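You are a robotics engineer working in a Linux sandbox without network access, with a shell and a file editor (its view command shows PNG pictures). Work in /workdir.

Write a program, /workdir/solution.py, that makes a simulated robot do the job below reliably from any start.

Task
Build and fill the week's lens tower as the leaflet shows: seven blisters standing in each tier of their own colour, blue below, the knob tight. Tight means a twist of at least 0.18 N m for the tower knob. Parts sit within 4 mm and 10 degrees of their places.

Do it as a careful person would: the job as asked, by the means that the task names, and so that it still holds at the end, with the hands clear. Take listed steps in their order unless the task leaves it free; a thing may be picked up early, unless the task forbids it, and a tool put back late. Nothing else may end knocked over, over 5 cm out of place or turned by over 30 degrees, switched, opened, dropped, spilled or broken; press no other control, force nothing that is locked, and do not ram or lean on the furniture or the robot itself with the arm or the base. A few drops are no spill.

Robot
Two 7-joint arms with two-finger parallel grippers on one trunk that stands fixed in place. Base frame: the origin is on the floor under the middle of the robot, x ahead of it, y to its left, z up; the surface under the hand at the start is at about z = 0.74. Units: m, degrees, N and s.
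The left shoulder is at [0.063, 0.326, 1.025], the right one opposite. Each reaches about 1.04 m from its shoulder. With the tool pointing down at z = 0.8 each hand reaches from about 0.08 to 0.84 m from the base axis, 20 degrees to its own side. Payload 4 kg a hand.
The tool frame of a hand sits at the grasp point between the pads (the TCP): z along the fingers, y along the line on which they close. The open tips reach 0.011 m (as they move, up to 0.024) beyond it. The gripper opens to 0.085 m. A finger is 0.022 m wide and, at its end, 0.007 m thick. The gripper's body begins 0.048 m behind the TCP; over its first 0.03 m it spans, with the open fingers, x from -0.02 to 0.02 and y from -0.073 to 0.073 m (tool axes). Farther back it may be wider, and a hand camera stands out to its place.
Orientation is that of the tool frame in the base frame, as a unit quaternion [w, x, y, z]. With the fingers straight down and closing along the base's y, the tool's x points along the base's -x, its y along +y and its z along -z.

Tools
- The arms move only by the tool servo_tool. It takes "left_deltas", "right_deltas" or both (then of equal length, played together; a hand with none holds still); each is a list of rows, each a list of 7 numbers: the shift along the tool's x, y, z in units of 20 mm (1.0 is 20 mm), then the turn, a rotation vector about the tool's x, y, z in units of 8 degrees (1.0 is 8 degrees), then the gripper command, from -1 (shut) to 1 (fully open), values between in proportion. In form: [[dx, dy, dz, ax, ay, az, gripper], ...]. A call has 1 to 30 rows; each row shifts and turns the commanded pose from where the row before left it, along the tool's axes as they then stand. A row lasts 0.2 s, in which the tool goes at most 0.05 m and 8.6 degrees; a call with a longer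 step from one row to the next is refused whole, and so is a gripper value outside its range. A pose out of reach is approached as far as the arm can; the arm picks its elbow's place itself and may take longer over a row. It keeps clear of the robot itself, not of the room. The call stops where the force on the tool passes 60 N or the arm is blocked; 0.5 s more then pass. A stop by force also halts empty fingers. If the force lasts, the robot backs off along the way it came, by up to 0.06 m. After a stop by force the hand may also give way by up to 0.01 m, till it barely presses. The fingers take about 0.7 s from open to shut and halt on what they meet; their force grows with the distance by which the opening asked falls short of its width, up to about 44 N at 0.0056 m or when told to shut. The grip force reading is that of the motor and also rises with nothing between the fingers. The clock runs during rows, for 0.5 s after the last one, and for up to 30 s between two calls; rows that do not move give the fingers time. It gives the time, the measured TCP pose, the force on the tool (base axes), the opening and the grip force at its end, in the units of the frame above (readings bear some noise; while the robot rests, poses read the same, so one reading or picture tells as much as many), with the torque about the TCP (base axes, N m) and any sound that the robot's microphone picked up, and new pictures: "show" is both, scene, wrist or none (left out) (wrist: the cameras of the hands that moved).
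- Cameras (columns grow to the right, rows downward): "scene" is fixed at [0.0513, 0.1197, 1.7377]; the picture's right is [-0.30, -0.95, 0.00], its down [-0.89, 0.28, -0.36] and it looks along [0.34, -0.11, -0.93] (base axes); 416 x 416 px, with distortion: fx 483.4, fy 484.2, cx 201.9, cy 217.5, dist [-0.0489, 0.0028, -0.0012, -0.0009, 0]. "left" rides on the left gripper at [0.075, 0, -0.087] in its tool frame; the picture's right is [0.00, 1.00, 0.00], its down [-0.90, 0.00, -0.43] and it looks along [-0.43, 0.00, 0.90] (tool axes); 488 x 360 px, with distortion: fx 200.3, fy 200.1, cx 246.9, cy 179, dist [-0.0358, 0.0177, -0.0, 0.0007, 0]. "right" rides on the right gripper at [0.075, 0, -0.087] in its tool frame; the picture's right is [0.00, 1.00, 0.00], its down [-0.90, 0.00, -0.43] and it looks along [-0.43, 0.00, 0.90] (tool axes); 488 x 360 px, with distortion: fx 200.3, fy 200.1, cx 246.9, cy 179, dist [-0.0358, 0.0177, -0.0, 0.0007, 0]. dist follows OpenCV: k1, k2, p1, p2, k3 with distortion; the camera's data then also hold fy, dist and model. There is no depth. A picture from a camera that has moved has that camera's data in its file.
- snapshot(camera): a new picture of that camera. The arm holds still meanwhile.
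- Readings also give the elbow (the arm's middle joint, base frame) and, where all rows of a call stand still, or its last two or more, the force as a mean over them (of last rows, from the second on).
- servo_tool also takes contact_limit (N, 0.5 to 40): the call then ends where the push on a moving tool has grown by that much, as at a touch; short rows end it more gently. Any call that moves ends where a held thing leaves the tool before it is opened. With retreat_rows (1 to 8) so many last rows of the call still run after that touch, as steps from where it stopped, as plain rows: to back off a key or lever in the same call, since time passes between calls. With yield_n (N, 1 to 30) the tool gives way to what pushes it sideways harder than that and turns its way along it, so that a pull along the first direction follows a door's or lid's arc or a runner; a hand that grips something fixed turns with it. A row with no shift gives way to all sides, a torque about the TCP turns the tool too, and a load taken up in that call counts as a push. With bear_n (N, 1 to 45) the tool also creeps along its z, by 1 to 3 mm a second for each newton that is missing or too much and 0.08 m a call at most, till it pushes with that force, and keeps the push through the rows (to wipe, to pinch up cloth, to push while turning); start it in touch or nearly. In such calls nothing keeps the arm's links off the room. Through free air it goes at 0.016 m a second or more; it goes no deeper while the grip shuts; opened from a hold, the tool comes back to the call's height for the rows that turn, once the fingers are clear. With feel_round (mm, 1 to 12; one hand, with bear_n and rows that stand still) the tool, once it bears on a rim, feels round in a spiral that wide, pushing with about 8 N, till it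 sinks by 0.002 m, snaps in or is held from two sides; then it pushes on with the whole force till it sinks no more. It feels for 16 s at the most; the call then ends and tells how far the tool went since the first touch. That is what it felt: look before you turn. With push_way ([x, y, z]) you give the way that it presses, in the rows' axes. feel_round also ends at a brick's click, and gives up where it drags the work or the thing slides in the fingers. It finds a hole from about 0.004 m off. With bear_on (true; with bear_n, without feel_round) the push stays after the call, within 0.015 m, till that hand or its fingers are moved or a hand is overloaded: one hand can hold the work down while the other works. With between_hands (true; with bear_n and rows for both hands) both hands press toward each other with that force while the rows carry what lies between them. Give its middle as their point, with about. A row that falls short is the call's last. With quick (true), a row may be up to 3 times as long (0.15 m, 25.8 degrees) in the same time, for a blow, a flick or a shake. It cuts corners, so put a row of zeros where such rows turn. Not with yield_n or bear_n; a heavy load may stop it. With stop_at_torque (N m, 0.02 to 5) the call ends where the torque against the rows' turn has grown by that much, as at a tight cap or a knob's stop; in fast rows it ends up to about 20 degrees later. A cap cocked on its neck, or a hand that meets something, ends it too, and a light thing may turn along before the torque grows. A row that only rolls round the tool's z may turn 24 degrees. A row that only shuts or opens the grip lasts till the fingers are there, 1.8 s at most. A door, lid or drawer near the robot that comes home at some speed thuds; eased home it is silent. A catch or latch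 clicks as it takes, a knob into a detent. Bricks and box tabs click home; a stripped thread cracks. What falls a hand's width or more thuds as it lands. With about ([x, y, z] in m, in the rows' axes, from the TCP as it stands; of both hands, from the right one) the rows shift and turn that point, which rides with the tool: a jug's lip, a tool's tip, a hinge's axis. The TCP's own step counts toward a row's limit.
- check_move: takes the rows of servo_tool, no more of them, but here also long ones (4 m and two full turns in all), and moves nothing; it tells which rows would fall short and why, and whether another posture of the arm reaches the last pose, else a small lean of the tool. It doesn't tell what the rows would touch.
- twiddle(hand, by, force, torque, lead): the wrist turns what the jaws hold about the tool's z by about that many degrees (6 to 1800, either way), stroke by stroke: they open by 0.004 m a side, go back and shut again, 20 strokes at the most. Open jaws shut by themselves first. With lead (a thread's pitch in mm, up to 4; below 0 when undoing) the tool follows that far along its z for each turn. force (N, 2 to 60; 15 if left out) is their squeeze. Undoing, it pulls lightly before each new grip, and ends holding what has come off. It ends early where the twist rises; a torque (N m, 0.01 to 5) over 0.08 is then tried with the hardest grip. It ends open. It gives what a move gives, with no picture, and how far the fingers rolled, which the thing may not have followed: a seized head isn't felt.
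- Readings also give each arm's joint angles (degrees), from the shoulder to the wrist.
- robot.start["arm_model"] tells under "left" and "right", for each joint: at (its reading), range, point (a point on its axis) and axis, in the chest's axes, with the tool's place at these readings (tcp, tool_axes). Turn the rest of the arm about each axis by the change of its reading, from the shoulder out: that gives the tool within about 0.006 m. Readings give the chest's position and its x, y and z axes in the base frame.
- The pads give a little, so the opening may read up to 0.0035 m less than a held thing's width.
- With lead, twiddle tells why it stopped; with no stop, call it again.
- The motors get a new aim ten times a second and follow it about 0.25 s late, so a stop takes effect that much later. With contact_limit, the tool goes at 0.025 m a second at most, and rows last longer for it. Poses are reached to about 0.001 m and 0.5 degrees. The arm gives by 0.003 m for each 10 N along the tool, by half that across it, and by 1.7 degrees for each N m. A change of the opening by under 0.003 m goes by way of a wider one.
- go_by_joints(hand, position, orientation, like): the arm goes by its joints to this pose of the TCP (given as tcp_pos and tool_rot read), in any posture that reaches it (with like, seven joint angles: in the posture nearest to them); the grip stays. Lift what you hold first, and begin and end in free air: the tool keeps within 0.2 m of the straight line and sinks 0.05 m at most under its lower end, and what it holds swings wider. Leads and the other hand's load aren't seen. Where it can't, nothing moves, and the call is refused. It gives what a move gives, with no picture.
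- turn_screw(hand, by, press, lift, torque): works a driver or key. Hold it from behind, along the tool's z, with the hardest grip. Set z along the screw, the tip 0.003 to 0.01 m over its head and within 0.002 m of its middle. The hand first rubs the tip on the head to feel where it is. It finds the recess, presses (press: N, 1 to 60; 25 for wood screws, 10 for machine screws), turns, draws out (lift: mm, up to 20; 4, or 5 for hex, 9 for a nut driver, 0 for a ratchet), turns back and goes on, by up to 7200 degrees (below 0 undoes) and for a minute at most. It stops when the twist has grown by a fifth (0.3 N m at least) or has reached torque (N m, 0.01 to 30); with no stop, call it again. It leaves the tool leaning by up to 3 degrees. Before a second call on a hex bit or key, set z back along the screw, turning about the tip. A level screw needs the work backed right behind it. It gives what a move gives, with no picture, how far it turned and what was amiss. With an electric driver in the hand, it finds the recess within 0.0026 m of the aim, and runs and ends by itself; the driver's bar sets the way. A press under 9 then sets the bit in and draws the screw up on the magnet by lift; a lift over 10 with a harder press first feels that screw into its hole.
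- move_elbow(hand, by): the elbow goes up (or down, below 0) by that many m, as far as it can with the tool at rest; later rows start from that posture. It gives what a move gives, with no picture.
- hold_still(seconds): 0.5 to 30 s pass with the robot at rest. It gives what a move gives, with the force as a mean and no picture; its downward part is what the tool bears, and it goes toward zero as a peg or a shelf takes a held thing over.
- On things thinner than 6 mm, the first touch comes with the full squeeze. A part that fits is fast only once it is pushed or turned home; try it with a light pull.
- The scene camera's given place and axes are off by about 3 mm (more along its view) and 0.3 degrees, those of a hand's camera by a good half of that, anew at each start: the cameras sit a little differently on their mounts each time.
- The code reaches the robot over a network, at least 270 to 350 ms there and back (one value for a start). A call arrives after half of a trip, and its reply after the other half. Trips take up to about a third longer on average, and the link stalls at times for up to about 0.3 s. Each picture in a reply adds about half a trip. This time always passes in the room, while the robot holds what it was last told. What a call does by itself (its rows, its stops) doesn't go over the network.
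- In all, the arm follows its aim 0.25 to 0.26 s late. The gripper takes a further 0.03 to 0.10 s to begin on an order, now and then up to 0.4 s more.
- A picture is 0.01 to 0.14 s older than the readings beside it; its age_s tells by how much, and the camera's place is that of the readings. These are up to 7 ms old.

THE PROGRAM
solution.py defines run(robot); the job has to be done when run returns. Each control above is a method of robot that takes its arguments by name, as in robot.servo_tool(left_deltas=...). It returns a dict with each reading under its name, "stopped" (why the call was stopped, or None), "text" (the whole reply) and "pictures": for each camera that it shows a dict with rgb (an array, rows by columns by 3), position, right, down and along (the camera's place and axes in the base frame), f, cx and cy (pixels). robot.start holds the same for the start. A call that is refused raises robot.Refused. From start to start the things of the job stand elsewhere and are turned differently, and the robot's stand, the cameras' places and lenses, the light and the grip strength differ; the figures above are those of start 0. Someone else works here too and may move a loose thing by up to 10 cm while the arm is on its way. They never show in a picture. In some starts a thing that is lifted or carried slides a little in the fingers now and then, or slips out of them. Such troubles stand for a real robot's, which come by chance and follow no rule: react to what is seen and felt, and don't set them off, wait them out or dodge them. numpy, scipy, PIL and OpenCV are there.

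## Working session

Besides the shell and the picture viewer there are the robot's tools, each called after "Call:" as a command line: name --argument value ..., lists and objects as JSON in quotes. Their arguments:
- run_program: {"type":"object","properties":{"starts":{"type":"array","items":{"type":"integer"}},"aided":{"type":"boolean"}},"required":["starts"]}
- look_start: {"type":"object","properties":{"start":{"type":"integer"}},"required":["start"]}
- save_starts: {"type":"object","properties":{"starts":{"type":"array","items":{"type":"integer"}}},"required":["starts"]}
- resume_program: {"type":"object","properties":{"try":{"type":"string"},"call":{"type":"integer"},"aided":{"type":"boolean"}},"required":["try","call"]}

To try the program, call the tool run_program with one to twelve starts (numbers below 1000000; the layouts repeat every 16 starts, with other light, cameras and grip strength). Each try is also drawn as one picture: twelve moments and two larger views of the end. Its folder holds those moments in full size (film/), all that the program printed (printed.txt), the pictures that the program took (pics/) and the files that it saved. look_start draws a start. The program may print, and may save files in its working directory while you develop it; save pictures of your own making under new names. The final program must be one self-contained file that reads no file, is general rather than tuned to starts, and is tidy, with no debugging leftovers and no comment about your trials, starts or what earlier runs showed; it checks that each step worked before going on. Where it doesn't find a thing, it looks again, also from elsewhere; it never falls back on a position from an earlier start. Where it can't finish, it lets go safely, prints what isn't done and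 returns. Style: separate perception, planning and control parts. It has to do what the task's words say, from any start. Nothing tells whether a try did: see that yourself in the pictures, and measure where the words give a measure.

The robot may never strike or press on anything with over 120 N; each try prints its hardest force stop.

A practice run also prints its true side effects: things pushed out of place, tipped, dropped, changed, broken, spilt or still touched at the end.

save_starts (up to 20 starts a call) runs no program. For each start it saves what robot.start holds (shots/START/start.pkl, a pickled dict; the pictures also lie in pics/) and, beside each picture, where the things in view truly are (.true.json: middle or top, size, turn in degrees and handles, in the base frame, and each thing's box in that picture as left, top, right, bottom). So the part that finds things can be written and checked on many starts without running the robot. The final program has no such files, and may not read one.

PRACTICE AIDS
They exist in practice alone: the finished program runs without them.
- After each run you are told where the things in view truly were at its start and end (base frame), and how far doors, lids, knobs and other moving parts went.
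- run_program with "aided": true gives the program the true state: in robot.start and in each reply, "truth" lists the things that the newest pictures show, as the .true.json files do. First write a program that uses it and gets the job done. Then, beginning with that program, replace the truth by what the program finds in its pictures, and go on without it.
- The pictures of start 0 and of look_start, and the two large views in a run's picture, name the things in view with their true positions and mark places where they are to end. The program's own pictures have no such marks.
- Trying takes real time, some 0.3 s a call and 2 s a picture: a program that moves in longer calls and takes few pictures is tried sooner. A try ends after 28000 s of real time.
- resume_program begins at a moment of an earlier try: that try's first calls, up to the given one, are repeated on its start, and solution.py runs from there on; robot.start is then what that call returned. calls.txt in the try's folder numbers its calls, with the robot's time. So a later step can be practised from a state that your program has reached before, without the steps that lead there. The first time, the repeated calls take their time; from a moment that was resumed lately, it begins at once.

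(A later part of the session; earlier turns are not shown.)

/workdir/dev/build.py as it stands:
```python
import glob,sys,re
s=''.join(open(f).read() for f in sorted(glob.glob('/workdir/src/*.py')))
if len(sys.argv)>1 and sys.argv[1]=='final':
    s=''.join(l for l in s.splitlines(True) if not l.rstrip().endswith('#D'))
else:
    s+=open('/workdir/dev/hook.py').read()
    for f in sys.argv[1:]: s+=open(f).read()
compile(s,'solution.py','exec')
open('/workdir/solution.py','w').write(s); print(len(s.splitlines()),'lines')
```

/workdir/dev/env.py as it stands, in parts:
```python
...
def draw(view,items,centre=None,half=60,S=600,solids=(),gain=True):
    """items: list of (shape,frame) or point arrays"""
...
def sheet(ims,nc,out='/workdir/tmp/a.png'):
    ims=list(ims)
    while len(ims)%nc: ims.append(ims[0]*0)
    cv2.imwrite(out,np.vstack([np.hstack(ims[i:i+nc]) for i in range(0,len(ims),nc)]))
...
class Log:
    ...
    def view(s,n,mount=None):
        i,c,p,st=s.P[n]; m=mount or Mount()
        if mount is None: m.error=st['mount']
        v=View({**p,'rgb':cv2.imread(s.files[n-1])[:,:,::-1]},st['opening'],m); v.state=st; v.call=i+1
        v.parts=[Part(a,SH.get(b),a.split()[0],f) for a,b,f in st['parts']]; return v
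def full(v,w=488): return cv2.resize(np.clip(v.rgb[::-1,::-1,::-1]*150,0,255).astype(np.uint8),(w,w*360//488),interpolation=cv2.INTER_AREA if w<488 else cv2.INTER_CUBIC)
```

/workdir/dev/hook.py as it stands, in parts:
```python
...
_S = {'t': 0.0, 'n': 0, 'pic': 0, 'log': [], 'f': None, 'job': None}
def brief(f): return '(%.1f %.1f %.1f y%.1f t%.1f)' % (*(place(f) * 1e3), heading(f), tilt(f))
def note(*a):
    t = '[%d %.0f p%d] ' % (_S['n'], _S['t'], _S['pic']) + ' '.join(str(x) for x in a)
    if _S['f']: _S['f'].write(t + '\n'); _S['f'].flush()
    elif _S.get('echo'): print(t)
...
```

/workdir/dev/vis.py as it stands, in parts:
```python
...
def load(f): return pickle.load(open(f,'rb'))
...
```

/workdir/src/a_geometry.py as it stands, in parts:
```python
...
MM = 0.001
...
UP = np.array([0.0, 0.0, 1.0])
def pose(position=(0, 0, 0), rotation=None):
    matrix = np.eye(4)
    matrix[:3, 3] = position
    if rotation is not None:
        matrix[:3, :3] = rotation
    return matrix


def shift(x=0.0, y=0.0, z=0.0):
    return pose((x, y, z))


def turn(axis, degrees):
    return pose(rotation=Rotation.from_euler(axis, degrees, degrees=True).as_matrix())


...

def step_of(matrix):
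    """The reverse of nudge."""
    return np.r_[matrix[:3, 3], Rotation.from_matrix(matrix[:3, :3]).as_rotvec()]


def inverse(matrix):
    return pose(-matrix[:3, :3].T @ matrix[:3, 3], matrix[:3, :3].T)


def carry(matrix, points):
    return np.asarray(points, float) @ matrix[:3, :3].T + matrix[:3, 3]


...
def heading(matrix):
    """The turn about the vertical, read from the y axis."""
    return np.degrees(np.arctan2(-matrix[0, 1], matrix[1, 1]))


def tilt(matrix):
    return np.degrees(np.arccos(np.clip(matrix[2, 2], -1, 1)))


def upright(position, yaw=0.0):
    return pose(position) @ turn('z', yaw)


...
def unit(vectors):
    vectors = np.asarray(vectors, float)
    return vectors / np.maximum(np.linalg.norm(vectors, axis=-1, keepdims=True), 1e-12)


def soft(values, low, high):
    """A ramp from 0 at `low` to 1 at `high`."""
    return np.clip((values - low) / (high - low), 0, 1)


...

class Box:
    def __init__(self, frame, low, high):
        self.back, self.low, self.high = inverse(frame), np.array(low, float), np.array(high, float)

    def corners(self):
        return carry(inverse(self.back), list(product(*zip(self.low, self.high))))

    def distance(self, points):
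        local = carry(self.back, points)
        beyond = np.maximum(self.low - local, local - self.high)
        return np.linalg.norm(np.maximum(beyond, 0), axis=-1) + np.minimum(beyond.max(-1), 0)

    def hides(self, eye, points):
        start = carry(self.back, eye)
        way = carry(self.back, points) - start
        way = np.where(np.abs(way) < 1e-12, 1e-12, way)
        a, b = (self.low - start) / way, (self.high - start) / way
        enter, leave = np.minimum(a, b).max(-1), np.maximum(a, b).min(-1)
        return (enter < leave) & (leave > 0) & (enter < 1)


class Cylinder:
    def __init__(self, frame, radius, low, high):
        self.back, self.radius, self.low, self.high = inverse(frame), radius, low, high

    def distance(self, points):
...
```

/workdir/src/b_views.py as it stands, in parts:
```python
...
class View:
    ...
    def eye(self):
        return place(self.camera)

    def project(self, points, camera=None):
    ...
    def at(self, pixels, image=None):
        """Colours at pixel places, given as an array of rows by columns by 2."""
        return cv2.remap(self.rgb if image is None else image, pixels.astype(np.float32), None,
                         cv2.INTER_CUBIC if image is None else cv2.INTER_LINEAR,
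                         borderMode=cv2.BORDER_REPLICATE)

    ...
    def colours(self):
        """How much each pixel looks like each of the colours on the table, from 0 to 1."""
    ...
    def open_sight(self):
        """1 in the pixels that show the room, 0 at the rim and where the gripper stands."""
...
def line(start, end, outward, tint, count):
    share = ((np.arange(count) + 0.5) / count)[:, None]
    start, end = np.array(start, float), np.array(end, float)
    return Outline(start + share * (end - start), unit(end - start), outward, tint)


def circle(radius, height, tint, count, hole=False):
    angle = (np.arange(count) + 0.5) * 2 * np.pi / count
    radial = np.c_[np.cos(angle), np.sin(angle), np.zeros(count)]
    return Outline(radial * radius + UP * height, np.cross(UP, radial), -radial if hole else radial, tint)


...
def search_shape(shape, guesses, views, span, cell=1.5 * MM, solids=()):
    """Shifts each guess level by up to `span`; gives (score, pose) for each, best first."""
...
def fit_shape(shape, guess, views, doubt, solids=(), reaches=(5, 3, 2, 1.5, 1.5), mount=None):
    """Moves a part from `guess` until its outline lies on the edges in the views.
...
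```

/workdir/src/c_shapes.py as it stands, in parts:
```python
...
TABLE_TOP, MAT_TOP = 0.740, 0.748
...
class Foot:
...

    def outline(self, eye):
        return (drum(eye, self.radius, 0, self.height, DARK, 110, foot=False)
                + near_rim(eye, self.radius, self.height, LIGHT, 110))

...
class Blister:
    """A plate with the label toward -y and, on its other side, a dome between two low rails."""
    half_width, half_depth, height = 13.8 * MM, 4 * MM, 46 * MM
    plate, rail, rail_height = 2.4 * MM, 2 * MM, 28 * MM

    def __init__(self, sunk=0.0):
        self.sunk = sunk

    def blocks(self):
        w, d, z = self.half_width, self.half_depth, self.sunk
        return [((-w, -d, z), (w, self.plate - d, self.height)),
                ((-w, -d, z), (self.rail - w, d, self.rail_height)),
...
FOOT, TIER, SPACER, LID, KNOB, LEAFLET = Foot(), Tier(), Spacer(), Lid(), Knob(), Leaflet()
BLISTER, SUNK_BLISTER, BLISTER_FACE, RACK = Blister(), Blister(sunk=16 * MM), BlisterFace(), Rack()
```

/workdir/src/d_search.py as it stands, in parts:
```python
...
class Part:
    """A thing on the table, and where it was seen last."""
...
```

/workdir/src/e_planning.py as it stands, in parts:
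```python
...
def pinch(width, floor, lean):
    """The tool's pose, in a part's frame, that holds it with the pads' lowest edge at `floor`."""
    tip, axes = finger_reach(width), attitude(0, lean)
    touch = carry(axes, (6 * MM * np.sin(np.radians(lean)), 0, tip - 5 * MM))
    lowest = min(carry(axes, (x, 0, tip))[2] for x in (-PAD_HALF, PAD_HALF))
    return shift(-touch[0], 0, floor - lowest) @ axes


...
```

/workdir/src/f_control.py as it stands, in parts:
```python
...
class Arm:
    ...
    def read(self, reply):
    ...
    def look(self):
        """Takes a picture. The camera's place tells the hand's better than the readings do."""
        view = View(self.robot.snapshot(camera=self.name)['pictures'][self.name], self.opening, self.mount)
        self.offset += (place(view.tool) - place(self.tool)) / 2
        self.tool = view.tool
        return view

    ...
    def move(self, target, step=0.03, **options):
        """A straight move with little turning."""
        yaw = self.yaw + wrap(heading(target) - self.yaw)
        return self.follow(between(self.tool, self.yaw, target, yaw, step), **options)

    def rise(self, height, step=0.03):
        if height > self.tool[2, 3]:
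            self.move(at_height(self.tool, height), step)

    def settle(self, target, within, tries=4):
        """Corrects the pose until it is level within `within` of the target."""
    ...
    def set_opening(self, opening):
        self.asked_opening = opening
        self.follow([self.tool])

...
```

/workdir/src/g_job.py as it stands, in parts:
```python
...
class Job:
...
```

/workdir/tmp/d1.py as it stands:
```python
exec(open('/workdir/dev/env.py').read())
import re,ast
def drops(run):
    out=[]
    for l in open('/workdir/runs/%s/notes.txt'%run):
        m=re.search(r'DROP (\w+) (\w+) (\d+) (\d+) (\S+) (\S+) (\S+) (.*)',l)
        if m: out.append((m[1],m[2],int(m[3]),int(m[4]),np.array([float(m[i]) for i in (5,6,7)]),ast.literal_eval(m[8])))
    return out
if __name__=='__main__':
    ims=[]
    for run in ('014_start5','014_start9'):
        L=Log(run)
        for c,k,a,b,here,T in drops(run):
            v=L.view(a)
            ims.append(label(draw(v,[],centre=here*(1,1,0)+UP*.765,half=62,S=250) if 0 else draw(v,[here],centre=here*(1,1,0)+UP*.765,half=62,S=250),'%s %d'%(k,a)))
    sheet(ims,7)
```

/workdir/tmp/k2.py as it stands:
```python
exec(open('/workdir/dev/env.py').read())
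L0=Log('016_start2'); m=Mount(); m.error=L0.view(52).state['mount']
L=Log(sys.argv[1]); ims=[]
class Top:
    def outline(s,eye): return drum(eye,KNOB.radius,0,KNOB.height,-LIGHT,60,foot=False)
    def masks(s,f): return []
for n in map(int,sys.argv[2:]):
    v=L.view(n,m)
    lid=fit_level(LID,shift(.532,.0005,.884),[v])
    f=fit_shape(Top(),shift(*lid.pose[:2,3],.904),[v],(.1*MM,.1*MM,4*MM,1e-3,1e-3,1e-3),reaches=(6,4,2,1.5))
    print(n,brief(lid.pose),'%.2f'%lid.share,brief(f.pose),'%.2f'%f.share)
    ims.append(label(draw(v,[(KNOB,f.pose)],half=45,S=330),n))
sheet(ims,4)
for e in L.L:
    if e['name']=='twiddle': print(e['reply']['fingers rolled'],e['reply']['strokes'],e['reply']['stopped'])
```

```bash
cd /workdir && cat > dev/e9.py <<'E'
def _run(robot):
    job = Job(robot); arm = job.right; arm.asked_opening = 0.046
    K = shift(0.532, 0.0005, 0.901); G = turn('z', heading(arm.tool)) @ pinch(0.031, 5 * MM, 0)
    note(arm.joints)
    for i in range(6):
        G = turn('z', heading(arm.tool)) @ pinch(0.031, 5 * MM, 0)
        arm.move(K @ G, 4 * MM); arm.settle(K @ G, 0.5 * MM)
        r = robot.twiddle(hand=arm.name, by=720, force=15, torque=0.25, lead=1.25)
        arm.read(r); note(brief(arm.tool), arm.joints, r['fingers rolled'], r['strokes'], r['stopped'], r['right_wrist_torque']); arm.look()
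        if r['stopped']: break
    arm.rise(arm.tool[2, 3] + 0.05); arm.look()
E
python dev/build.py dev/e9.py
```

```text
1475 lines
```

Call:
resume_program --try "017_start2" --call 229 --aided true

```text
start 2: the program ran to its end; ended at 575 s after 9 calls; force stops 0; side effects: none; picture: runs/019_start2/film.png
truly, at the start (base frame, m): tower foot middle [0.531, 0.0, 0.829], turned -90.0 degrees; blue tier middle [0.567, 0.184, 0.765], turned 94.0 degrees; spacer ring middle [0.59, 0.28, 0.761], turned -90.0 degrees; blue lens blister middle [0.435, 0.115, 0.775], turned 0.0 degrees; blue lens blister middle [0.435, 0.167, 0.775], turned 0.0 degrees; blue lens blister middle [0.435, 0.219, 0.775], turned 0.0 degrees; blue lens blister middle [0.435, 0.271, 0.775], turned 0.0 degrees; blue lens blister middle [0.355, 0.141, 0.775], turned 0.0 degrees; blue lens blister middle [0.355, 0.193, 0.775], turned 0.0 degrees; blue lens blister middle [0.355, 0.245, 0.775], turned 0.0 degrees; purple tier middle [0.596, -0.36, 0.762], turned -107.0 degrees; spacer ring middle [0.399, -0.333, 0.757], turned 56.0 degrees; purple lens blister middle [0.436, -0.115, 0.775], turned -180.0 degrees; purple lens blister middle [0.436, -0.167, 0.775], turned -180.0 degrees; purple lens blister middle [0.436, -0.219, 0.775], turned -180.0 degrees; purple lens blister middle [0.436, -0.271, 0.775], turned -180.0 degrees
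truly, at the end (base frame, m): tower foot middle [0.532, 0.001, 0.829], turned -90.0 degrees; blue tier middle [0.532, 0.001, 0.781], turned 64.0 degrees; blue lens blister middle [0.436, 0.115, 0.775], turned 0.0 degrees; blue lens blister middle [0.436, 0.219, 0.775], turned 0.0 degrees; blue lens blister middle [0.435, 0.271, 0.775], turned 0.0 degrees; blue lens blister middle [0.356, 0.141, 0.775], turned 0.0 degrees; blue lens blister middle [0.356, 0.193, 0.775], turned 0.0 degrees; blue lens blister middle [0.355, 0.245, 0.775], turned 0.0 degrees; purple tier middle [0.532, 0.0, 0.841], turned -89.0 degrees; purple lens blister middle [0.436, -0.115, 0.775], turned -180.0 degrees; purple lens blister middle [0.436, -0.167, 0.775], turned -180.0 degrees; purple lens blister middle [0.436, -0.219, 0.775], turned -180.0 degrees; purple lens blister middle [0.436, -0.271, 0.775], turned -180.0 degrees; purple lens blister middle [0.356, -0.141, 0.775], turned -180.0 degrees; purple lens blister middle [0.356, -0.193, 0.775], turned -180.0 degrees; purple lens blister middle [0.356, -0.245, 0.775], turned -180.0 degrees
```

```bash
cd /workdir && cut -c1-300 runs/019_start2/notes.txt;  python tmp/k2.py 019_start2 1 2; python - <<'E'
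import pickle
for r in ('017','019'):
  L=pickle.load(open('runs/%s_start2/log.pkl'%r,'rb'))
  for i,e in enumerate(L):
    if e['name']=='twiddle': print(r,L[i-1].get('reply',{}).get('right_joint angles'),e['reply']['right_joint angles'],e['reply']['right_tcp_pos'],e['reply']['time'])
E
```

```text
[0 0 p0] [ 42.8  39.9  15.9  70.4 -11.7  69.  -96.8]
[6 572 p0] twiddle stopped the twist at the wrist rose to the torque asked for [0.3595, 0.4602, 1.0629] [0.5318, -0.0001, 0.9304]
[6 572 p0] (531.8 -0.1 930.4 y93.8 t179.9) [  44.8   41.9   19.9   68.   -13.8   72.4 -111.7] 1.0 2 the twist at the wrist rose to the torque asked for [0.01, 0.02, 0.02]
[9 575 p2] end cpu 0
1 (530.4 -2.0 884.0 y0.0 t0.0) 0.33 (530.5 -2.0 897.7 y-0.0 t0.0) 0.82
2 (531.8 1.0 884.0 y0.0 t0.0) 0.12 (531.9 1.0 899.9 y0.0 t0.0) 0.16
1.0 2 the twist at the wrist rose to the torque asked for
017 [22.9, 43.2, -24.5, 66.0, 16.8, 74.0, 63.9] [43.3, 41.3, 17.3, 67.1, -12.3, 73.3, -96.8] [0.5318, 0.0005, 0.939] 386.1
017 None [43.2, 40.8, 16.7, 67.9, -11.7, 72.2, -97.3] [0.5315, 0.0004, 0.9385] 419.3
017 None [43.4, 40.6, 16.6, 68.5, -11.2, 71.5, -98.1] [0.5314, 0.0005, 0.9378] 452.4
017 None [43.2, 40.2, 16.3, 69.4, -11.4, 70.4, -98.3] [0.5314, 0.0006, 0.9368] 485.2
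017 None [43.3, 39.6, 16.3, 70.6, -11.4, 68.8, -98.4] [0.5317, 0.0004, 0.9367] 518.5
017 None [43.4, 39.7, 16.4, 70.5, -11.4, 69.0, -98.7] [0.5319, 0.0007, 0.9362] 552.6
019 [42.9, 41.7, 16.1, 67.8, -11.3, 71.8, -97.5] [44.8, 41.9, 19.9, 68.0, -13.8, 72.4, -111.7] [0.5318, -0.0001, 0.9304] 572.4
```

View /workdir/tmp/a.png

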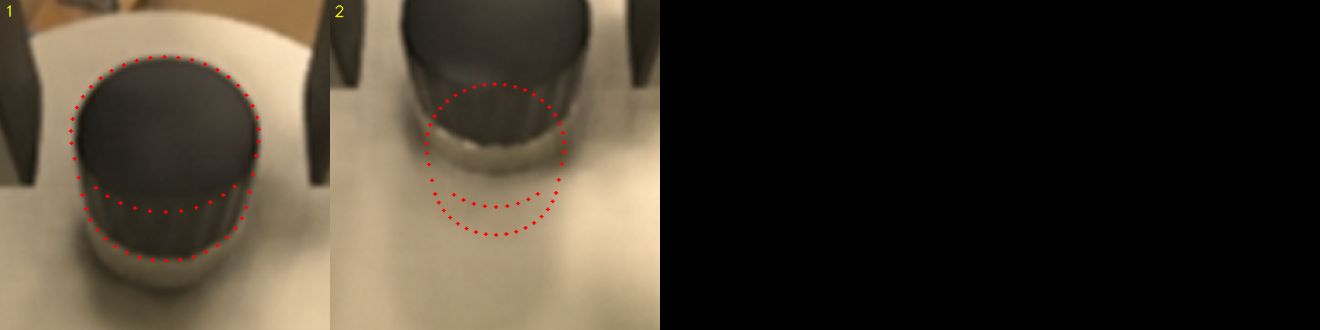

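```bash
cd /workdir && ls runs/019_start2/pics | head; tail -5 runs/019_start2/calls.txt; cat > dev/e9.py <<'E'
def _run(robot):
    job = Job(robot); arm = job.right; arm.asked_opening = 0.046
    arm.set_opening(0); note(arm.opening, arm.force)
    for i in range(14):
        r = robot.servo_tool(right_deltas=[[0, 0, 0, 0, 0, 2 / 8, -1], [0, 0, 0, 0, 0, 0, -1], [0, 0, 0, 0, 0, 0, -1]], **({'show': 'wrist'} if i % 4 == 0 else {})); arm.read(r)
        note('%.1f' % heading(arm.tool), r['right_wrist_torque'], r['right_ft_force'], r['stopped'], [(t['yaw'], t['centre']) for t in r.get('truth', []) if 'foot' in t['name']])
        if abs(r['right_wrist_torque'][2]) > 0.6: break
    arm.set_opening(0.046); arm.rise(arm.tool[2, 3] + 0.05); arm.look()
E
python dev/build.py dev/e9.py
```

```text
274_right.json
274_right.png
281_right.json
281_right.png
283_right.json
283_right.png
234 559.9 s servo_tool
235 572.4 s twiddle
236 572.8 s snapshot
237 574.7 s servo_tool
238 575.1 s snapshot
1472 lines
```

Call:
resume_program --try "019_start2" --call 236 --aided true

```text
start 2: the program ran to its end; ended at 599 s after 18 calls; force stops 0; side effects: none; picture: runs/020_start2/film.png
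truly, at the start (base frame, m): tower foot middle [0.531, 0.0, 0.829], turned -90.0 degrees; blue tier middle [0.567, 0.184, 0.765], turned 94.0 degrees; spacer ring middle [0.59, 0.28, 0.761], turned -90.0 degrees; blue lens blister middle [0.435, 0.115, 0.775], turned 0.0 degrees; blue lens blister middle [0.435, 0.167, 0.775], turned 0.0 degrees; blue lens blister middle [0.435, 0.219, 0.775], turned 0.0 degrees; blue lens blister middle [0.435, 0.271, 0.775], turned 0.0 degrees; blue lens blister middle [0.355, 0.141, 0.775], turned 0.0 degrees; blue lens blister middle [0.355, 0.193, 0.775], turned 0.0 degrees; blue lens blister middle [0.355, 0.245, 0.775], turned 0.0 degrees; purple tier middle [0.596, -0.36, 0.762], turned -107.0 degrees; spacer ring middle [0.399, -0.333, 0.757], turned 56.0 degrees; purple lens blister middle [0.436, -0.115, 0.775], turned -180.0 degrees; purple lens blister middle [0.436, -0.167, 0.775], turned -180.0 degrees; purple lens blister middle [0.436, -0.219, 0.775], turned -180.0 degrees; purple lens blister middle [0.436, -0.271, 0.775], turned -180.0 degrees
truly, at the end (base frame, m): tower foot middle [0.532, 0.001, 0.829], turned -91.0 degrees; blue tier middle [0.532, 0.001, 0.781], turned 64.0 degrees; blue lens blister middle [0.436, 0.115, 0.775], turned 0.0 degrees; blue lens blister middle [0.436, 0.167, 0.775], turned 0.0 degrees; blue lens blister middle [0.436, 0.219, 0.775], turned 0.0 degrees; blue lens blister middle [0.435, 0.271, 0.775], turned 0.0 degrees; blue lens blister middle [0.356, 0.141, 0.775], turned 0.0 degrees; blue lens blister middle [0.356, 0.193, 0.775], turned 0.0 degrees; blue lens blister middle [0.356, 0.245, 0.775], turned 0.0 degrees; purple tier middle [0.532, 0.001, 0.841], turned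 -90.0 degrees; purple lens blister middle [0.436, -0.115, 0.775], turned -180.0 degrees; purple lens blister middle [0.436, -0.167, 0.775], turned -180.0 degrees; purple lens blister middle [0.436, -0.219, 0.775], turned -180.0 degrees; purple lens blister middle [0.436, -0.271, 0.775], turned -180.0 degrees; purple lens blister middle [0.356, -0.141, 0.775], turned -180.0 degrees; purple lens blister middle [0.356, -0.193, 0.775], turned -180.0 degrees
```

```bash
cd /workdir && cut -c1-200 runs/020_start2/notes.txt
```

```text
[1 574 p0] 0.0311 [ 0.9 -0.9  0.3]
[2 576 p1] 92.3 [0.02, -0.05, 0.32] [0.2, -1.1, 1.0] None [(-90.0, [0.532, 0.001, 0.829])]
[3 578 p1] 90.4 [-0.01, 0.02, 0.29] [0.9, -0.9, 0.4] None [(-90.0, [0.532, 0.001, 0.829])]
[4 579 p1] 88.3 [-0.05, -0.04, 0.34] [0.1, 0.3, -0.8] None [(-90.0, [0.532, 0.001, 0.829])]
[5 581 p1] 86.4 [-0.01, -0.08, 0.36] [-0.3, -0.9, 0.4] None [(-90.0, [0.532, 0.001, 0.829])]
[6 582 p2] 84.4 [0.06, 0.1, 0.31] [0.2, 0.1, -0.6] None [(-90.0, [0.532, 0.001, 0.829])]
[7 584 p2] 82.5 [-0.04, -0.07, 0.42] [0.0, 0.2, -0.2] None [(-90.0, [0.532, 0.001, 0.829])]
[8 585 p2] 80.5 [-0.07, -0.05, 0.42] [-0.2, 0.0, -0.2] None [(-90.0, [0.532, 0.001, 0.829])]
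[9 587 p2] 78.6 [0.04, -0.02, 0.32] [-1.1, 0.2, -0.1] None [(-90.0, [0.532, 0.001, 0.829])]
[10 588 p3] 76.8 [-0.08, -0.01, 0.44] [1.3, -0.9, -0.3] None [(-90.0, [0.532, 0.001, 0.829])]
[11 590 p3] 74.7 [-0.06, -0.1, 0.51] [-0.1, -0.3, 0.3] None [(-90.0, [0.532, 0.001, 0.829])]
[12 591 p3] 72.8 [0.09, 0.06, 0.36] [-0.9, -0.4, 0.9] None [(-90.0, [0.532, 0.001, 0.829])]
[13 593 p3] 70.8 [0.07, 0.15, 0.44] [-3.4, 0.0, 2.7] None [(-91.0, [0.532, 0.001, 0.829])]
[14 594 p4] 68.4 [-0.02, 0.03, 0.39] [-0.3, 1.5, -0.2] None [(-91.0, [0.532, 0.001, 0.829])]
[15 596 p4] 66.4 [-0.08, -0.06, 0.39] [0.1, -0.8, -1.2] None [(-91.0, [0.532, 0.001, 0.829])]
[18 599 p5] end cpu 0
```

```bash
cd /workdir && cat > tmp/d2.py <<'E'
exec(open('/workdir/tmp/d1.py').read().split("if __name__")[0])
L=Log('014_start5'); ims=[]
def rect(v,F,y):
    xs,zs=np.meshgrid(np.arange(-20,20,.2),np.arange(52,-6,-.2))
    P=np.dstack([xs,xs*0+y,zs])*MM
    im=v.at(v.project(carry(F,P)))[:,:,::-1]; im=np.clip(im*140,0,255).astype(np.uint8)
    for z in range(0,50,10): cv2.line(im,(0,int((52-z)*5)),(12,int((52-z)*5)),(0,0,255),1)
    return im
mid=shift(z=-.023)
for ns,c,R,y in (((29,30,31),(.41,.075,.752),(-149,-90),-4),((24,25,26),(.341,.229,.768),(-20,90),0)):
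    vs=[L.view(n) for n in ns]
    G=[upright(c,yaw)@turn('x',R[1])@mid for yaw in range(0,360,8)]
    f=max((fit_shape(BLISTER,g,vs,(3*MM,3*MM,2*MM,4,6,4)) for s,g in search_shape(BLISTER,G,vs,3*MM)[:4]),key=lambda f:f.share)
    print(f.shares,carry(f.pose,(0,0,.023)),f.pose[:3,:3].round(2).tolist())
    ims+=[rect(v,f.pose,y) for v in vs]
sheet(ims,6)
E
python tmp/d2.py
```

```text
[np.float64(0.7697368421052632), np.float64(0.6037735849056604), np.float64(0.6618705035971223)] [0.41 0.07 0.75] [[0.82, 0.07, -0.57], [0.57, -0.0, 0.82], [0.06, -1.0, -0.04]]
[np.float64(0.7785714285714286), np.float64(0.8531468531468531), np.float64(0.75)] [0.34 0.23 0.77] [[0.94, -0.01, -0.33], [-0.33, -0.06, -0.94], [-0.01, 1.0, -0.06]]
```

View /workdir/tmp/a.png

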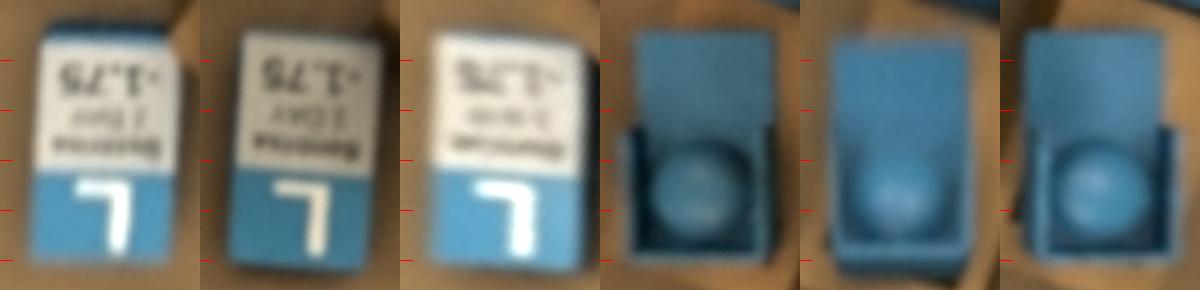

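```bash
cd /workdir && cp -r src /tmp/src_v1 && python - <<'E'
s=open('src/a_geometry.py').read()
s=s.replace('''def soft(values''','''def nudges(steps):
    """The same for many steps at once."""
    matrices = np.tile(np.eye(4), (len(steps), 1, 1))
    matrices[:, :3, :3], matrices[:, :3, 3] = Rotation.from_rotvec(steps[:, 3:]).as_matrix(), steps[:, :3]
    return matrices


def soft(values''') if 0 else s
s=s.replace('''def step_of(matrix):''','''def nudges(steps):
    """The poses of many such steps."""
    matrices = np.tile(np.eye(4), (len(steps), 1, 1))
    matrices[:, :3, :3], matrices[:, :3, 3] = Rotation.from_rotvec(steps[:, 3:]).as_matrix(), steps[:, :3]
    return matrices


def step_of(matrix):''')
s=s.replace('''    def distance(self, points):
        local = carry(self.back, points)
        beyond = np.maximum(self.low - local''','''    def skin(self, spacing):
        """Points that tile the surface, with their normals times their areas."""
        size, points, normals = self.high - self.low, [], []
        counts = np.maximum(np.round(size / spacing), 1).astype(int)
        ticks = [low + (np.arange(n) + 0.5) / n * side for low, side, n in zip(self.low, size, counts)]
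        for axis, (sense, end) in product(range(3), ((-1, self.low), (1, self.high))):
            face = list(product(*ticks[:axis], [end[axis]], *ticks[axis + 1:]))
            points += face
            normals += [sense * np.eye(3)[axis] * size.prod() / size[axis] / len(face)] * len(face)
        return carry(inverse(self.back), points), np.array(normals) @ self.back[:3, :3]

    def distance(self, points):
        local = carry(self.back, points)
        beyond = np.maximum(self.low - local''')
s=s.replace('''    def distance(self, points):
        local = carry(self.back, points)
        beyond = np.stack(''','''    def corners(self):
        return carry(inverse(self.back), np.vstack([spokes(24) * self.radius + UP * z for z in (self.low, self.high)]))

    def skin(self, spacing):
        """Points that tile the surface, with their normals times their areas."""
        rings, levels = (max(1, round(size / spacing)) for size in (self.radius, self.high - self.low))
        points, normals = [], []
        for radius in (np.arange(rings) + 0.5) / rings * self.radius:
            around = spokes(int(np.ceil(2 * np.pi * radius / spacing)))
            for sense, z in ((-1, self.low), (1, self.high)):
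                points.append(around * radius + UP * z)
                normals.append(0 * around + sense * UP * 2 * np.pi * radius * self.radius / rings / len(around))
        around, rise = spokes(int(np.ceil(2 * np.pi * self.radius / spacing))), (self.high - self.low) / levels
        for z in self.low + (np.arange(levels) + 0.5) * rise:
            points.append(around * self.radius + UP * z)
            normals.append(around * 2 * np.pi * self.radius * rise / len(around))
        return carry(inverse(self.back), np.vstack(points)), np.vstack(normals) @ self.back[:3, :3]

    def distance(self, points):
        local = carry(self.back, points)
        beyond = np.stack(''')
s=s.replace('''class Box:''','''def spokes(count):
    """Level directions, evenly spread."""
    angle = (np.arange(count) + 0.5) * 2 * np.pi / count
    return np.c_[np.cos(angle), np.sin(angle), np.zeros(count)]


class Box:''')
open('src/a_geometry.py','w').write(s)
s=open('src/b_views.py').read()
s=s.replace('''    angle = (np.arange(count) + 0.5) * 2 * np.pi / count
    radial = np.c_[np.cos(angle), np.sin(angle), np.zeros(count)]
''','''    radial = spokes(count)
''')
open('src/b_views.py','w').write(s)
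E
cat > src/d_stray.py <<'E'


# ======================================================================================
# Perception: finding a part that has fallen, however it lies
# ======================================================================================

BODY, LABEL, EITHER = range(3)


def covered(view, solids, margin=2):
    """1 in the pixels on which the solids stand."""
    mask = np.zeros(view.rgb.shape[:2], np.uint8)
    for solid in solids:
        corners = solid.corners()
        if (carry(inverse(view.camera), corners)[:, 2] > 0.01).all():
            cv2.fillConvexPoly(mask, cv2.convexHull(np.round(view.project(corners)).astype(np.int32)), 1)
    return cv2.dilate(mask, np.ones((2 * margin + 1,) * 2, np.uint8)).astype(np.float32)


class Evidence:
    """How far each pixel of a view speaks for the body or the label of a missing part."""

    def __init__(self, view, colour, others):
        grey = view.colours['white'] + view.colours['dark']
        body = grey if colour in ('white', 'dark') else view.colours[colour]
        label = np.clip(1 - view.colours['wood'] - view.colours['blue'] - view.colours['purple'], 0, 1)
        known_grey = covered(view, [solid for other in others if other.shape not in (TIER, RACK)
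                                    for solid in other.solids()])
        known_body = covered(view, [solid for other in others if other.colour == colour
                                    for solid in other.solids()], 3)
        if body is grey:
            known_body = known_grey
        body, label = (like * (1 - known) - 0.6 * (1 - like) for like, known in ((body, known_body), (label, known_grey)))
        self.view = view
        self.sharp = np.dstack([body, label, np.maximum(body, label)]) * view.open_sight[..., None]
        self.blurred = cv2.GaussianBlur(self.sharp, (0, 0), 2)
        self.hint = np.maximum(np.maximum(body, label * known_body), 0) * view.open_sight


def surface(shape):
    """Points on a part's outside, their normals times their areas, and what each looks like."""
    solids = shape.bulk() if isinstance(shape, Blister) else shape.solids(pose())
    spacing = 3.5 * MM if size_of(shape) < 0.04 else 9 * MM
    points, normals = (np.vstack(field) for field in zip(*(solid.skin(spacing) for solid in solids)))
    outside = np.all([solid.distance(points + unit(normals) * 0.1 * MM) > 0 for solid in solids], 0)
    points, normals = points[outside], normals[outside]
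    kinds = np.full(len(points), BODY)
    if isinstance(shape, Blister):
        front = normals[:, 1] < 0
        kinds[front & (np.abs(points[:, 0]) < 7 * MM)] = EITHER
        kinds[front & (points[:, 2] < shape.rail_height)] = LABEL
    return points - UP * shape.height / 2, normals, kinds


def size_of(shape):
    return shape.height / 2 if isinstance(shape, Blister) else shape.radius


def support_for(skin, middles, evidence, sharp=True):
    """For each pose of a part's middle: the evidence on its silhouettes, and their area."""
    points, normals, kinds = skin
    axes = middles[:, :3, :3].astype(np.float32)
    placed = points.astype(np.float32) @ axes.transpose(0, 2, 1) + middles[:, None, :3, 3].astype(np.float32)
    total, area = np.zeros(len(middles)), np.zeros(len(middles))
    for item in evidence:
        sight = np.einsum('nij,ni->nj', axes, unit(item.view.eye - middles[:, :3, 3]))
        weight = np.maximum(sight @ normals.T, 0)
        facing = np.nonzero(weight)
        pixels = np.zeros((*weight.shape, 2), np.float32)
        pixels[facing] = item.view.project(placed[facing])
        values = item.view.at(pixels, item.sharp if sharp else item.blurred)[:, np.arange(len(kinds)), kinds]
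        total += (weight * values).sum(1)
        area += weight.sum(1)
    sunk = np.maximum(TABLE_TOP - placed[..., 2].min(1), 0)
    return total - area * sunk / 0.02, area


def likely_spots(shape, evidence, near, span, most=3):
    """The points in space, near a place, at which all the views show something unexplained."""
    size = size_of(shape)
    steps = np.arange(-span, span, size / 5)
    grid = np.array(list(product(near[0] + steps, near[1] + steps, np.arange(MAT_TOP, 0.93, size / 4))))
    votes, counts = np.zeros(len(grid)), np.zeros(len(grid))
    for item in evidence:
        view = item.view
        blur = 0.4 * size * view.focal[0] / np.linalg.norm(view.eye - (*near[:2], MAT_TOP))
        pixels = view.project(grid).reshape(len(steps), -1, 2)
        seen = view.at(pixels, view.open_sight).ravel()
        votes += seen * np.sqrt(view.at(pixels, cv2.GaussianBlur(item.hint, (0, 0), blur)).ravel())
        counts += seen
    votes /= np.maximum(counts, min(len(evidence), 2.5))
    spots = []
    while len(spots) < most and votes.max() > 0.3:
        spots.append(grid[votes.argmax()])
        votes[np.linalg.norm(grid - spots[-1], axis=1) < 1.3 * size] = 0
    return spots


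def climb(skin, middles, evidence, size, random):
    """Improves each pose by trial, in ever smaller steps, and drops the worse ones on the way."""
    for keep, reach, sharp in ((48, 1.0, False), (24, 0.6, False), (12, 0.35, True), (6, 0.15, True)):
        middles = middles[:keep]
        for _ in range(3):
            steps = random.normal(size=(len(middles), 1200 // keep, 6)) * reach * np.repeat([0.13 * size, 0.17], 3)
            steps[:, 0] = 0
            tries = (middles[:, None] @ nudges(steps.reshape(-1, 6)).reshape(*steps.shape[:2], 4, 4))
            scores = support_for(skin, tries.reshape(-1, 4, 4), evidence, sharp)[0].reshape(steps.shape[:2])
            middles = tries[np.arange(len(tries)), scores.argmax(1)][np.argsort(-scores.max(1))]
    return middles[0]


def find_fallen(shape, colour, views, others, near, span):
    """Gives (agreement, pose) for the best match of a part in any attitude, or None."""
    evidence = [Evidence(view, colour, others) for view in views]
    skin, size, random = surface(shape), size_of(shape), np.random.default_rng(0)
    results = []
    for spot in likely_spots(shape, evidence, near, span):
        middles = np.tile(np.eye(4), (5000, 1, 1))
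        middles[:, :3, :3] = Rotation.from_quat(random.normal(size=(len(middles), 4))).as_matrix()
        middles[:, :3, 3] = spot + random.normal(size=(len(middles), 3)) * size / 4
        scores = support_for(skin, middles, evidence, sharp=False)[0]
        best = climb(skin, middles[np.argsort(-scores)], evidence, size, random)
        (total,), (area,) = support_for(skin, best[None], evidence)
        results.append((total, total / area, best @ shift(z=-shape.height / 2)))
        note('fallen?', spot * 1e3, '%.2f' % (total / area), brief(best))  #D
        if total / area > 0.6:
            break
    return max(results, key=lambda result: result[0])[1:] if results else None
E
python - <<'E'
s=open('/workdir/src/c_shapes.py').read()
s=s.replace('''    def outline(self, eye):
        blocks = self.blocks()''','''    def bulk(self):
        w, d = self.half_width, self.half_depth
        return [Box(pose(), (-w, -d, 0), (w, d, self.rail_height)),
                Box(pose(), (-w, -d, self.rail_height), (w, self.plate - d, self.height))]

    def outline(self, eye):
        blocks = self.blocks()''')
s=s.replace("2.4 * MM, 2 * MM, 28 * MM","2.4 * MM, 2 * MM, 27.5 * MM")
open('/workdir/src/c_shapes.py','w').write(s)
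E
cat > tmp/d3.py <<'E'
exec(open('/workdir/tmp/d1.py').read().split("if __name__")[0])
import time
_S['echo']=False
run=sys.argv[1]; L=Log(run); ims=[]; prev=[]; res=[]
for c,k,a,b,here,T in drops(run):
    vs=[L.view(n) for n in range(a,b+1)]
    others=[p for p in vs[0].parts]+prev
    t0=time.time(); r=find_fallen(BLISTER,c,vs,others,here,0.12); dt=time.time()-t0
    TT=[t for n in range(a,b+1) for t in L.L[L.P[n][0]]['reply']['truth'] if c+' lens' in t['name']]
    if r is None: print(k,a,'none'); ims+=[draw(v,[here],half=45,S=200) for v in vs[:3]]; continue
    F=r[1]; mid=carry(F,(0,0,.023)); t=min(TT,key=lambda t:np.linalg.norm(t['centre']-mid)) if TT else None
    print(k,a,'%.2f %.0fs'%(r[0],dt),mid*1e3,'t%.0f'%tilt(F),'up',F[2,:3], t and ((mid-t['centre'])*1e3,t['tilt']))
    res.append((c,a,b,r,others)); prev=prev+[Part(c+' blister',BLISTER,c,F)]
    ims+=[label(draw(v,[(BLISTER,F),carry(F,(0,0,.05))],half=42,S=200),a) for v in (vs*3)[:3]]
sheet(ims,9,'/workdir/tmp/%s.png'%sys.argv[2])
pickle.dump([(c,a,b,r,[(p.name,type(p.shape).__name__,p.colour,p.pose) for p in o]) for c,a,b,r,o in res],open('/workdir/tmp/%s.pkl'%run,'wb'))
E
(OMP_NUM_THREADS=1 python tmp/d3.py 014_start5 a > tmp/o1.txt 2>&1 &  OMP_NUM_THREADS=1 python tmp/d3.py 014_start9 b > tmp/o2.txt 2>&1; wait); cat tmp/o1.txt tmp/o2.txt
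```

```text
rack 24 0.82 4s [342.38 228.68 766.72] t90 up [0.04 1.   0.  ] (array([ 1.38, -0.32, -1.28]), 90)
way 29 0.83 3s [411.23  74.27 752.31] t92 up [ 0.05 -1.   -0.03] (array([ 1.23, -0.73,  0.31]), 90)
deck 34 none
rim 39 0.46 3s [437.39  42.32 755.23] t97 up [ 0.07 -0.99 -0.13] (array([ 1.39, -0.68,  1.23]), 96)
slot 44 0.42 8s [434.35 219.28 782.26] t30 up [-0.5  -0.    0.87] (array([1.35, 0.28, 4.26]), 30)
deck 49 none
way 54 0.50 9s [518.02  99.89 768.98] t171 up [ 0.13  0.09 -0.99] (array([ 2.02, -0.11, -2.02]), 0)
rack 59 0.90 3s [ 360.64 -227.79  767.95] t94 up [-0.04  1.   -0.08] (array([-65.36,  -8.79,  -7.05]), 0)
way 64 0.59 8s [ 372.02 -122.51  771.75] t1 up [-0.02  0.    1.  ] (array([-53.98,  -7.51,  -3.25]), 0)
rack 69 0.71 4s [ 346.77 -118.73  762.45] t123 up [ 0.02  0.84 -0.54] (array([-79.23,  -3.73, -12.55]), 0)
way 74 0.72 3s [ 488.15 -134.6   762.35] t91 up [ 1.    0.   -0.01] (array([0.15, 0.4 , 0.35]), 90)
way 79 0.43 7s [376.63 -95.15 751.91] t93 up [-0.07  1.   -0.06] (array([-49.37,  19.85, -23.09]), 0)
rim 84 0.64 2s [550.49 121.94 762.48] t91 up [-1.    0.01 -0.01] (array([ 0.49, -0.06,  0.48]), 90)
way 89 0.67 4s [533.21 -98.99 772.49] t1 up [ 0.01 -0.01  1.  ] (array([0.21, 1.01, 1.49]), 0)
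<string>:22: RuntimeWarning: divide by zero encountered in scalar divide
<string>:22: RuntimeWarning: invalid value encountered in multiply
<string>:23: RuntimeWarning: invalid value encountered in cast
rack 22 0.58 10s [295.39 163.51 776.49] t107 up [-0.13  0.95 -0.29] (array([-0.61,  0.51,  0.49]), 66)
way 27 0.48 8s [339.6   30.57 762.24] t87 up [1.   0.01 0.05] (array([-1.4 ,  0.57,  0.24]), 90)
deck 32 0.26 9s [630.86 -91.23 891.08] t47 up [ 0.51 -0.52  0.69] (array([150.86, -35.23,  87.08]), 52)
rim 37 0.48 8s [411.69  49.85 751.22] t98 up [-0.4   0.91 -0.13] (array([-0.31,  2.85, -0.78]), 90)
slot 42 none
deck 47 0.20 8s [547.63  61.93 890.02] t102 up [ 0.92 -0.35 -0.2 ] (array([ 88.63,  50.93, 102.02]), 90)
way 52 0.83 3s [485.6   80.65 752.36] t93 up [ 0.22  0.97 -0.05] (array([-1.4 ,  1.65,  0.36]), 90)
way 57 0.75 2s [ 378.01 -100.47  762.61] t90 up [-1.    0.01  0.  ] (array([  2.01,  64.53, -12.39]), 0)
rack 62 0.36 7s [ 295.23 -188.75  770.19] t176 up [-0.04  0.05 -1.  ] (array([-80.77, -23.75,  -4.81]), 0)
way 67 0.67 2s [ 427.31 -182.56  751.71] t95 up [-0.17  0.98 -0.08] (array([-0.69,  1.44, -0.29]), 90)
way 72 0.31 7s [ 375.21 -266.75  772.09] t173 up [-0.06  0.1  -0.99] (array([-0.79,  1.25, -2.91]), 0)
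rim 77 0.32 11s [ 375.73 -215.22  770.48] t172 up [ 0.08  0.11 -0.99] (array([-0.27,  0.78, -4.52]), 0)
way 82 0.49 11s [ 415.11 -125.37  767.26] t171 up [ 0.04  0.15 -0.99] (array([ 1.11,  1.63, -3.74]), 0)
```

```bash
cd /workdir && python -c "
import cv2,numpy as np
a,b=cv2.imread('tmp/a.png'),cv2.imread('tmp/b.png'); cv2.imwrite('tmp/a.png',np.vstack([a,b]))"
```

```text
(no output)
```

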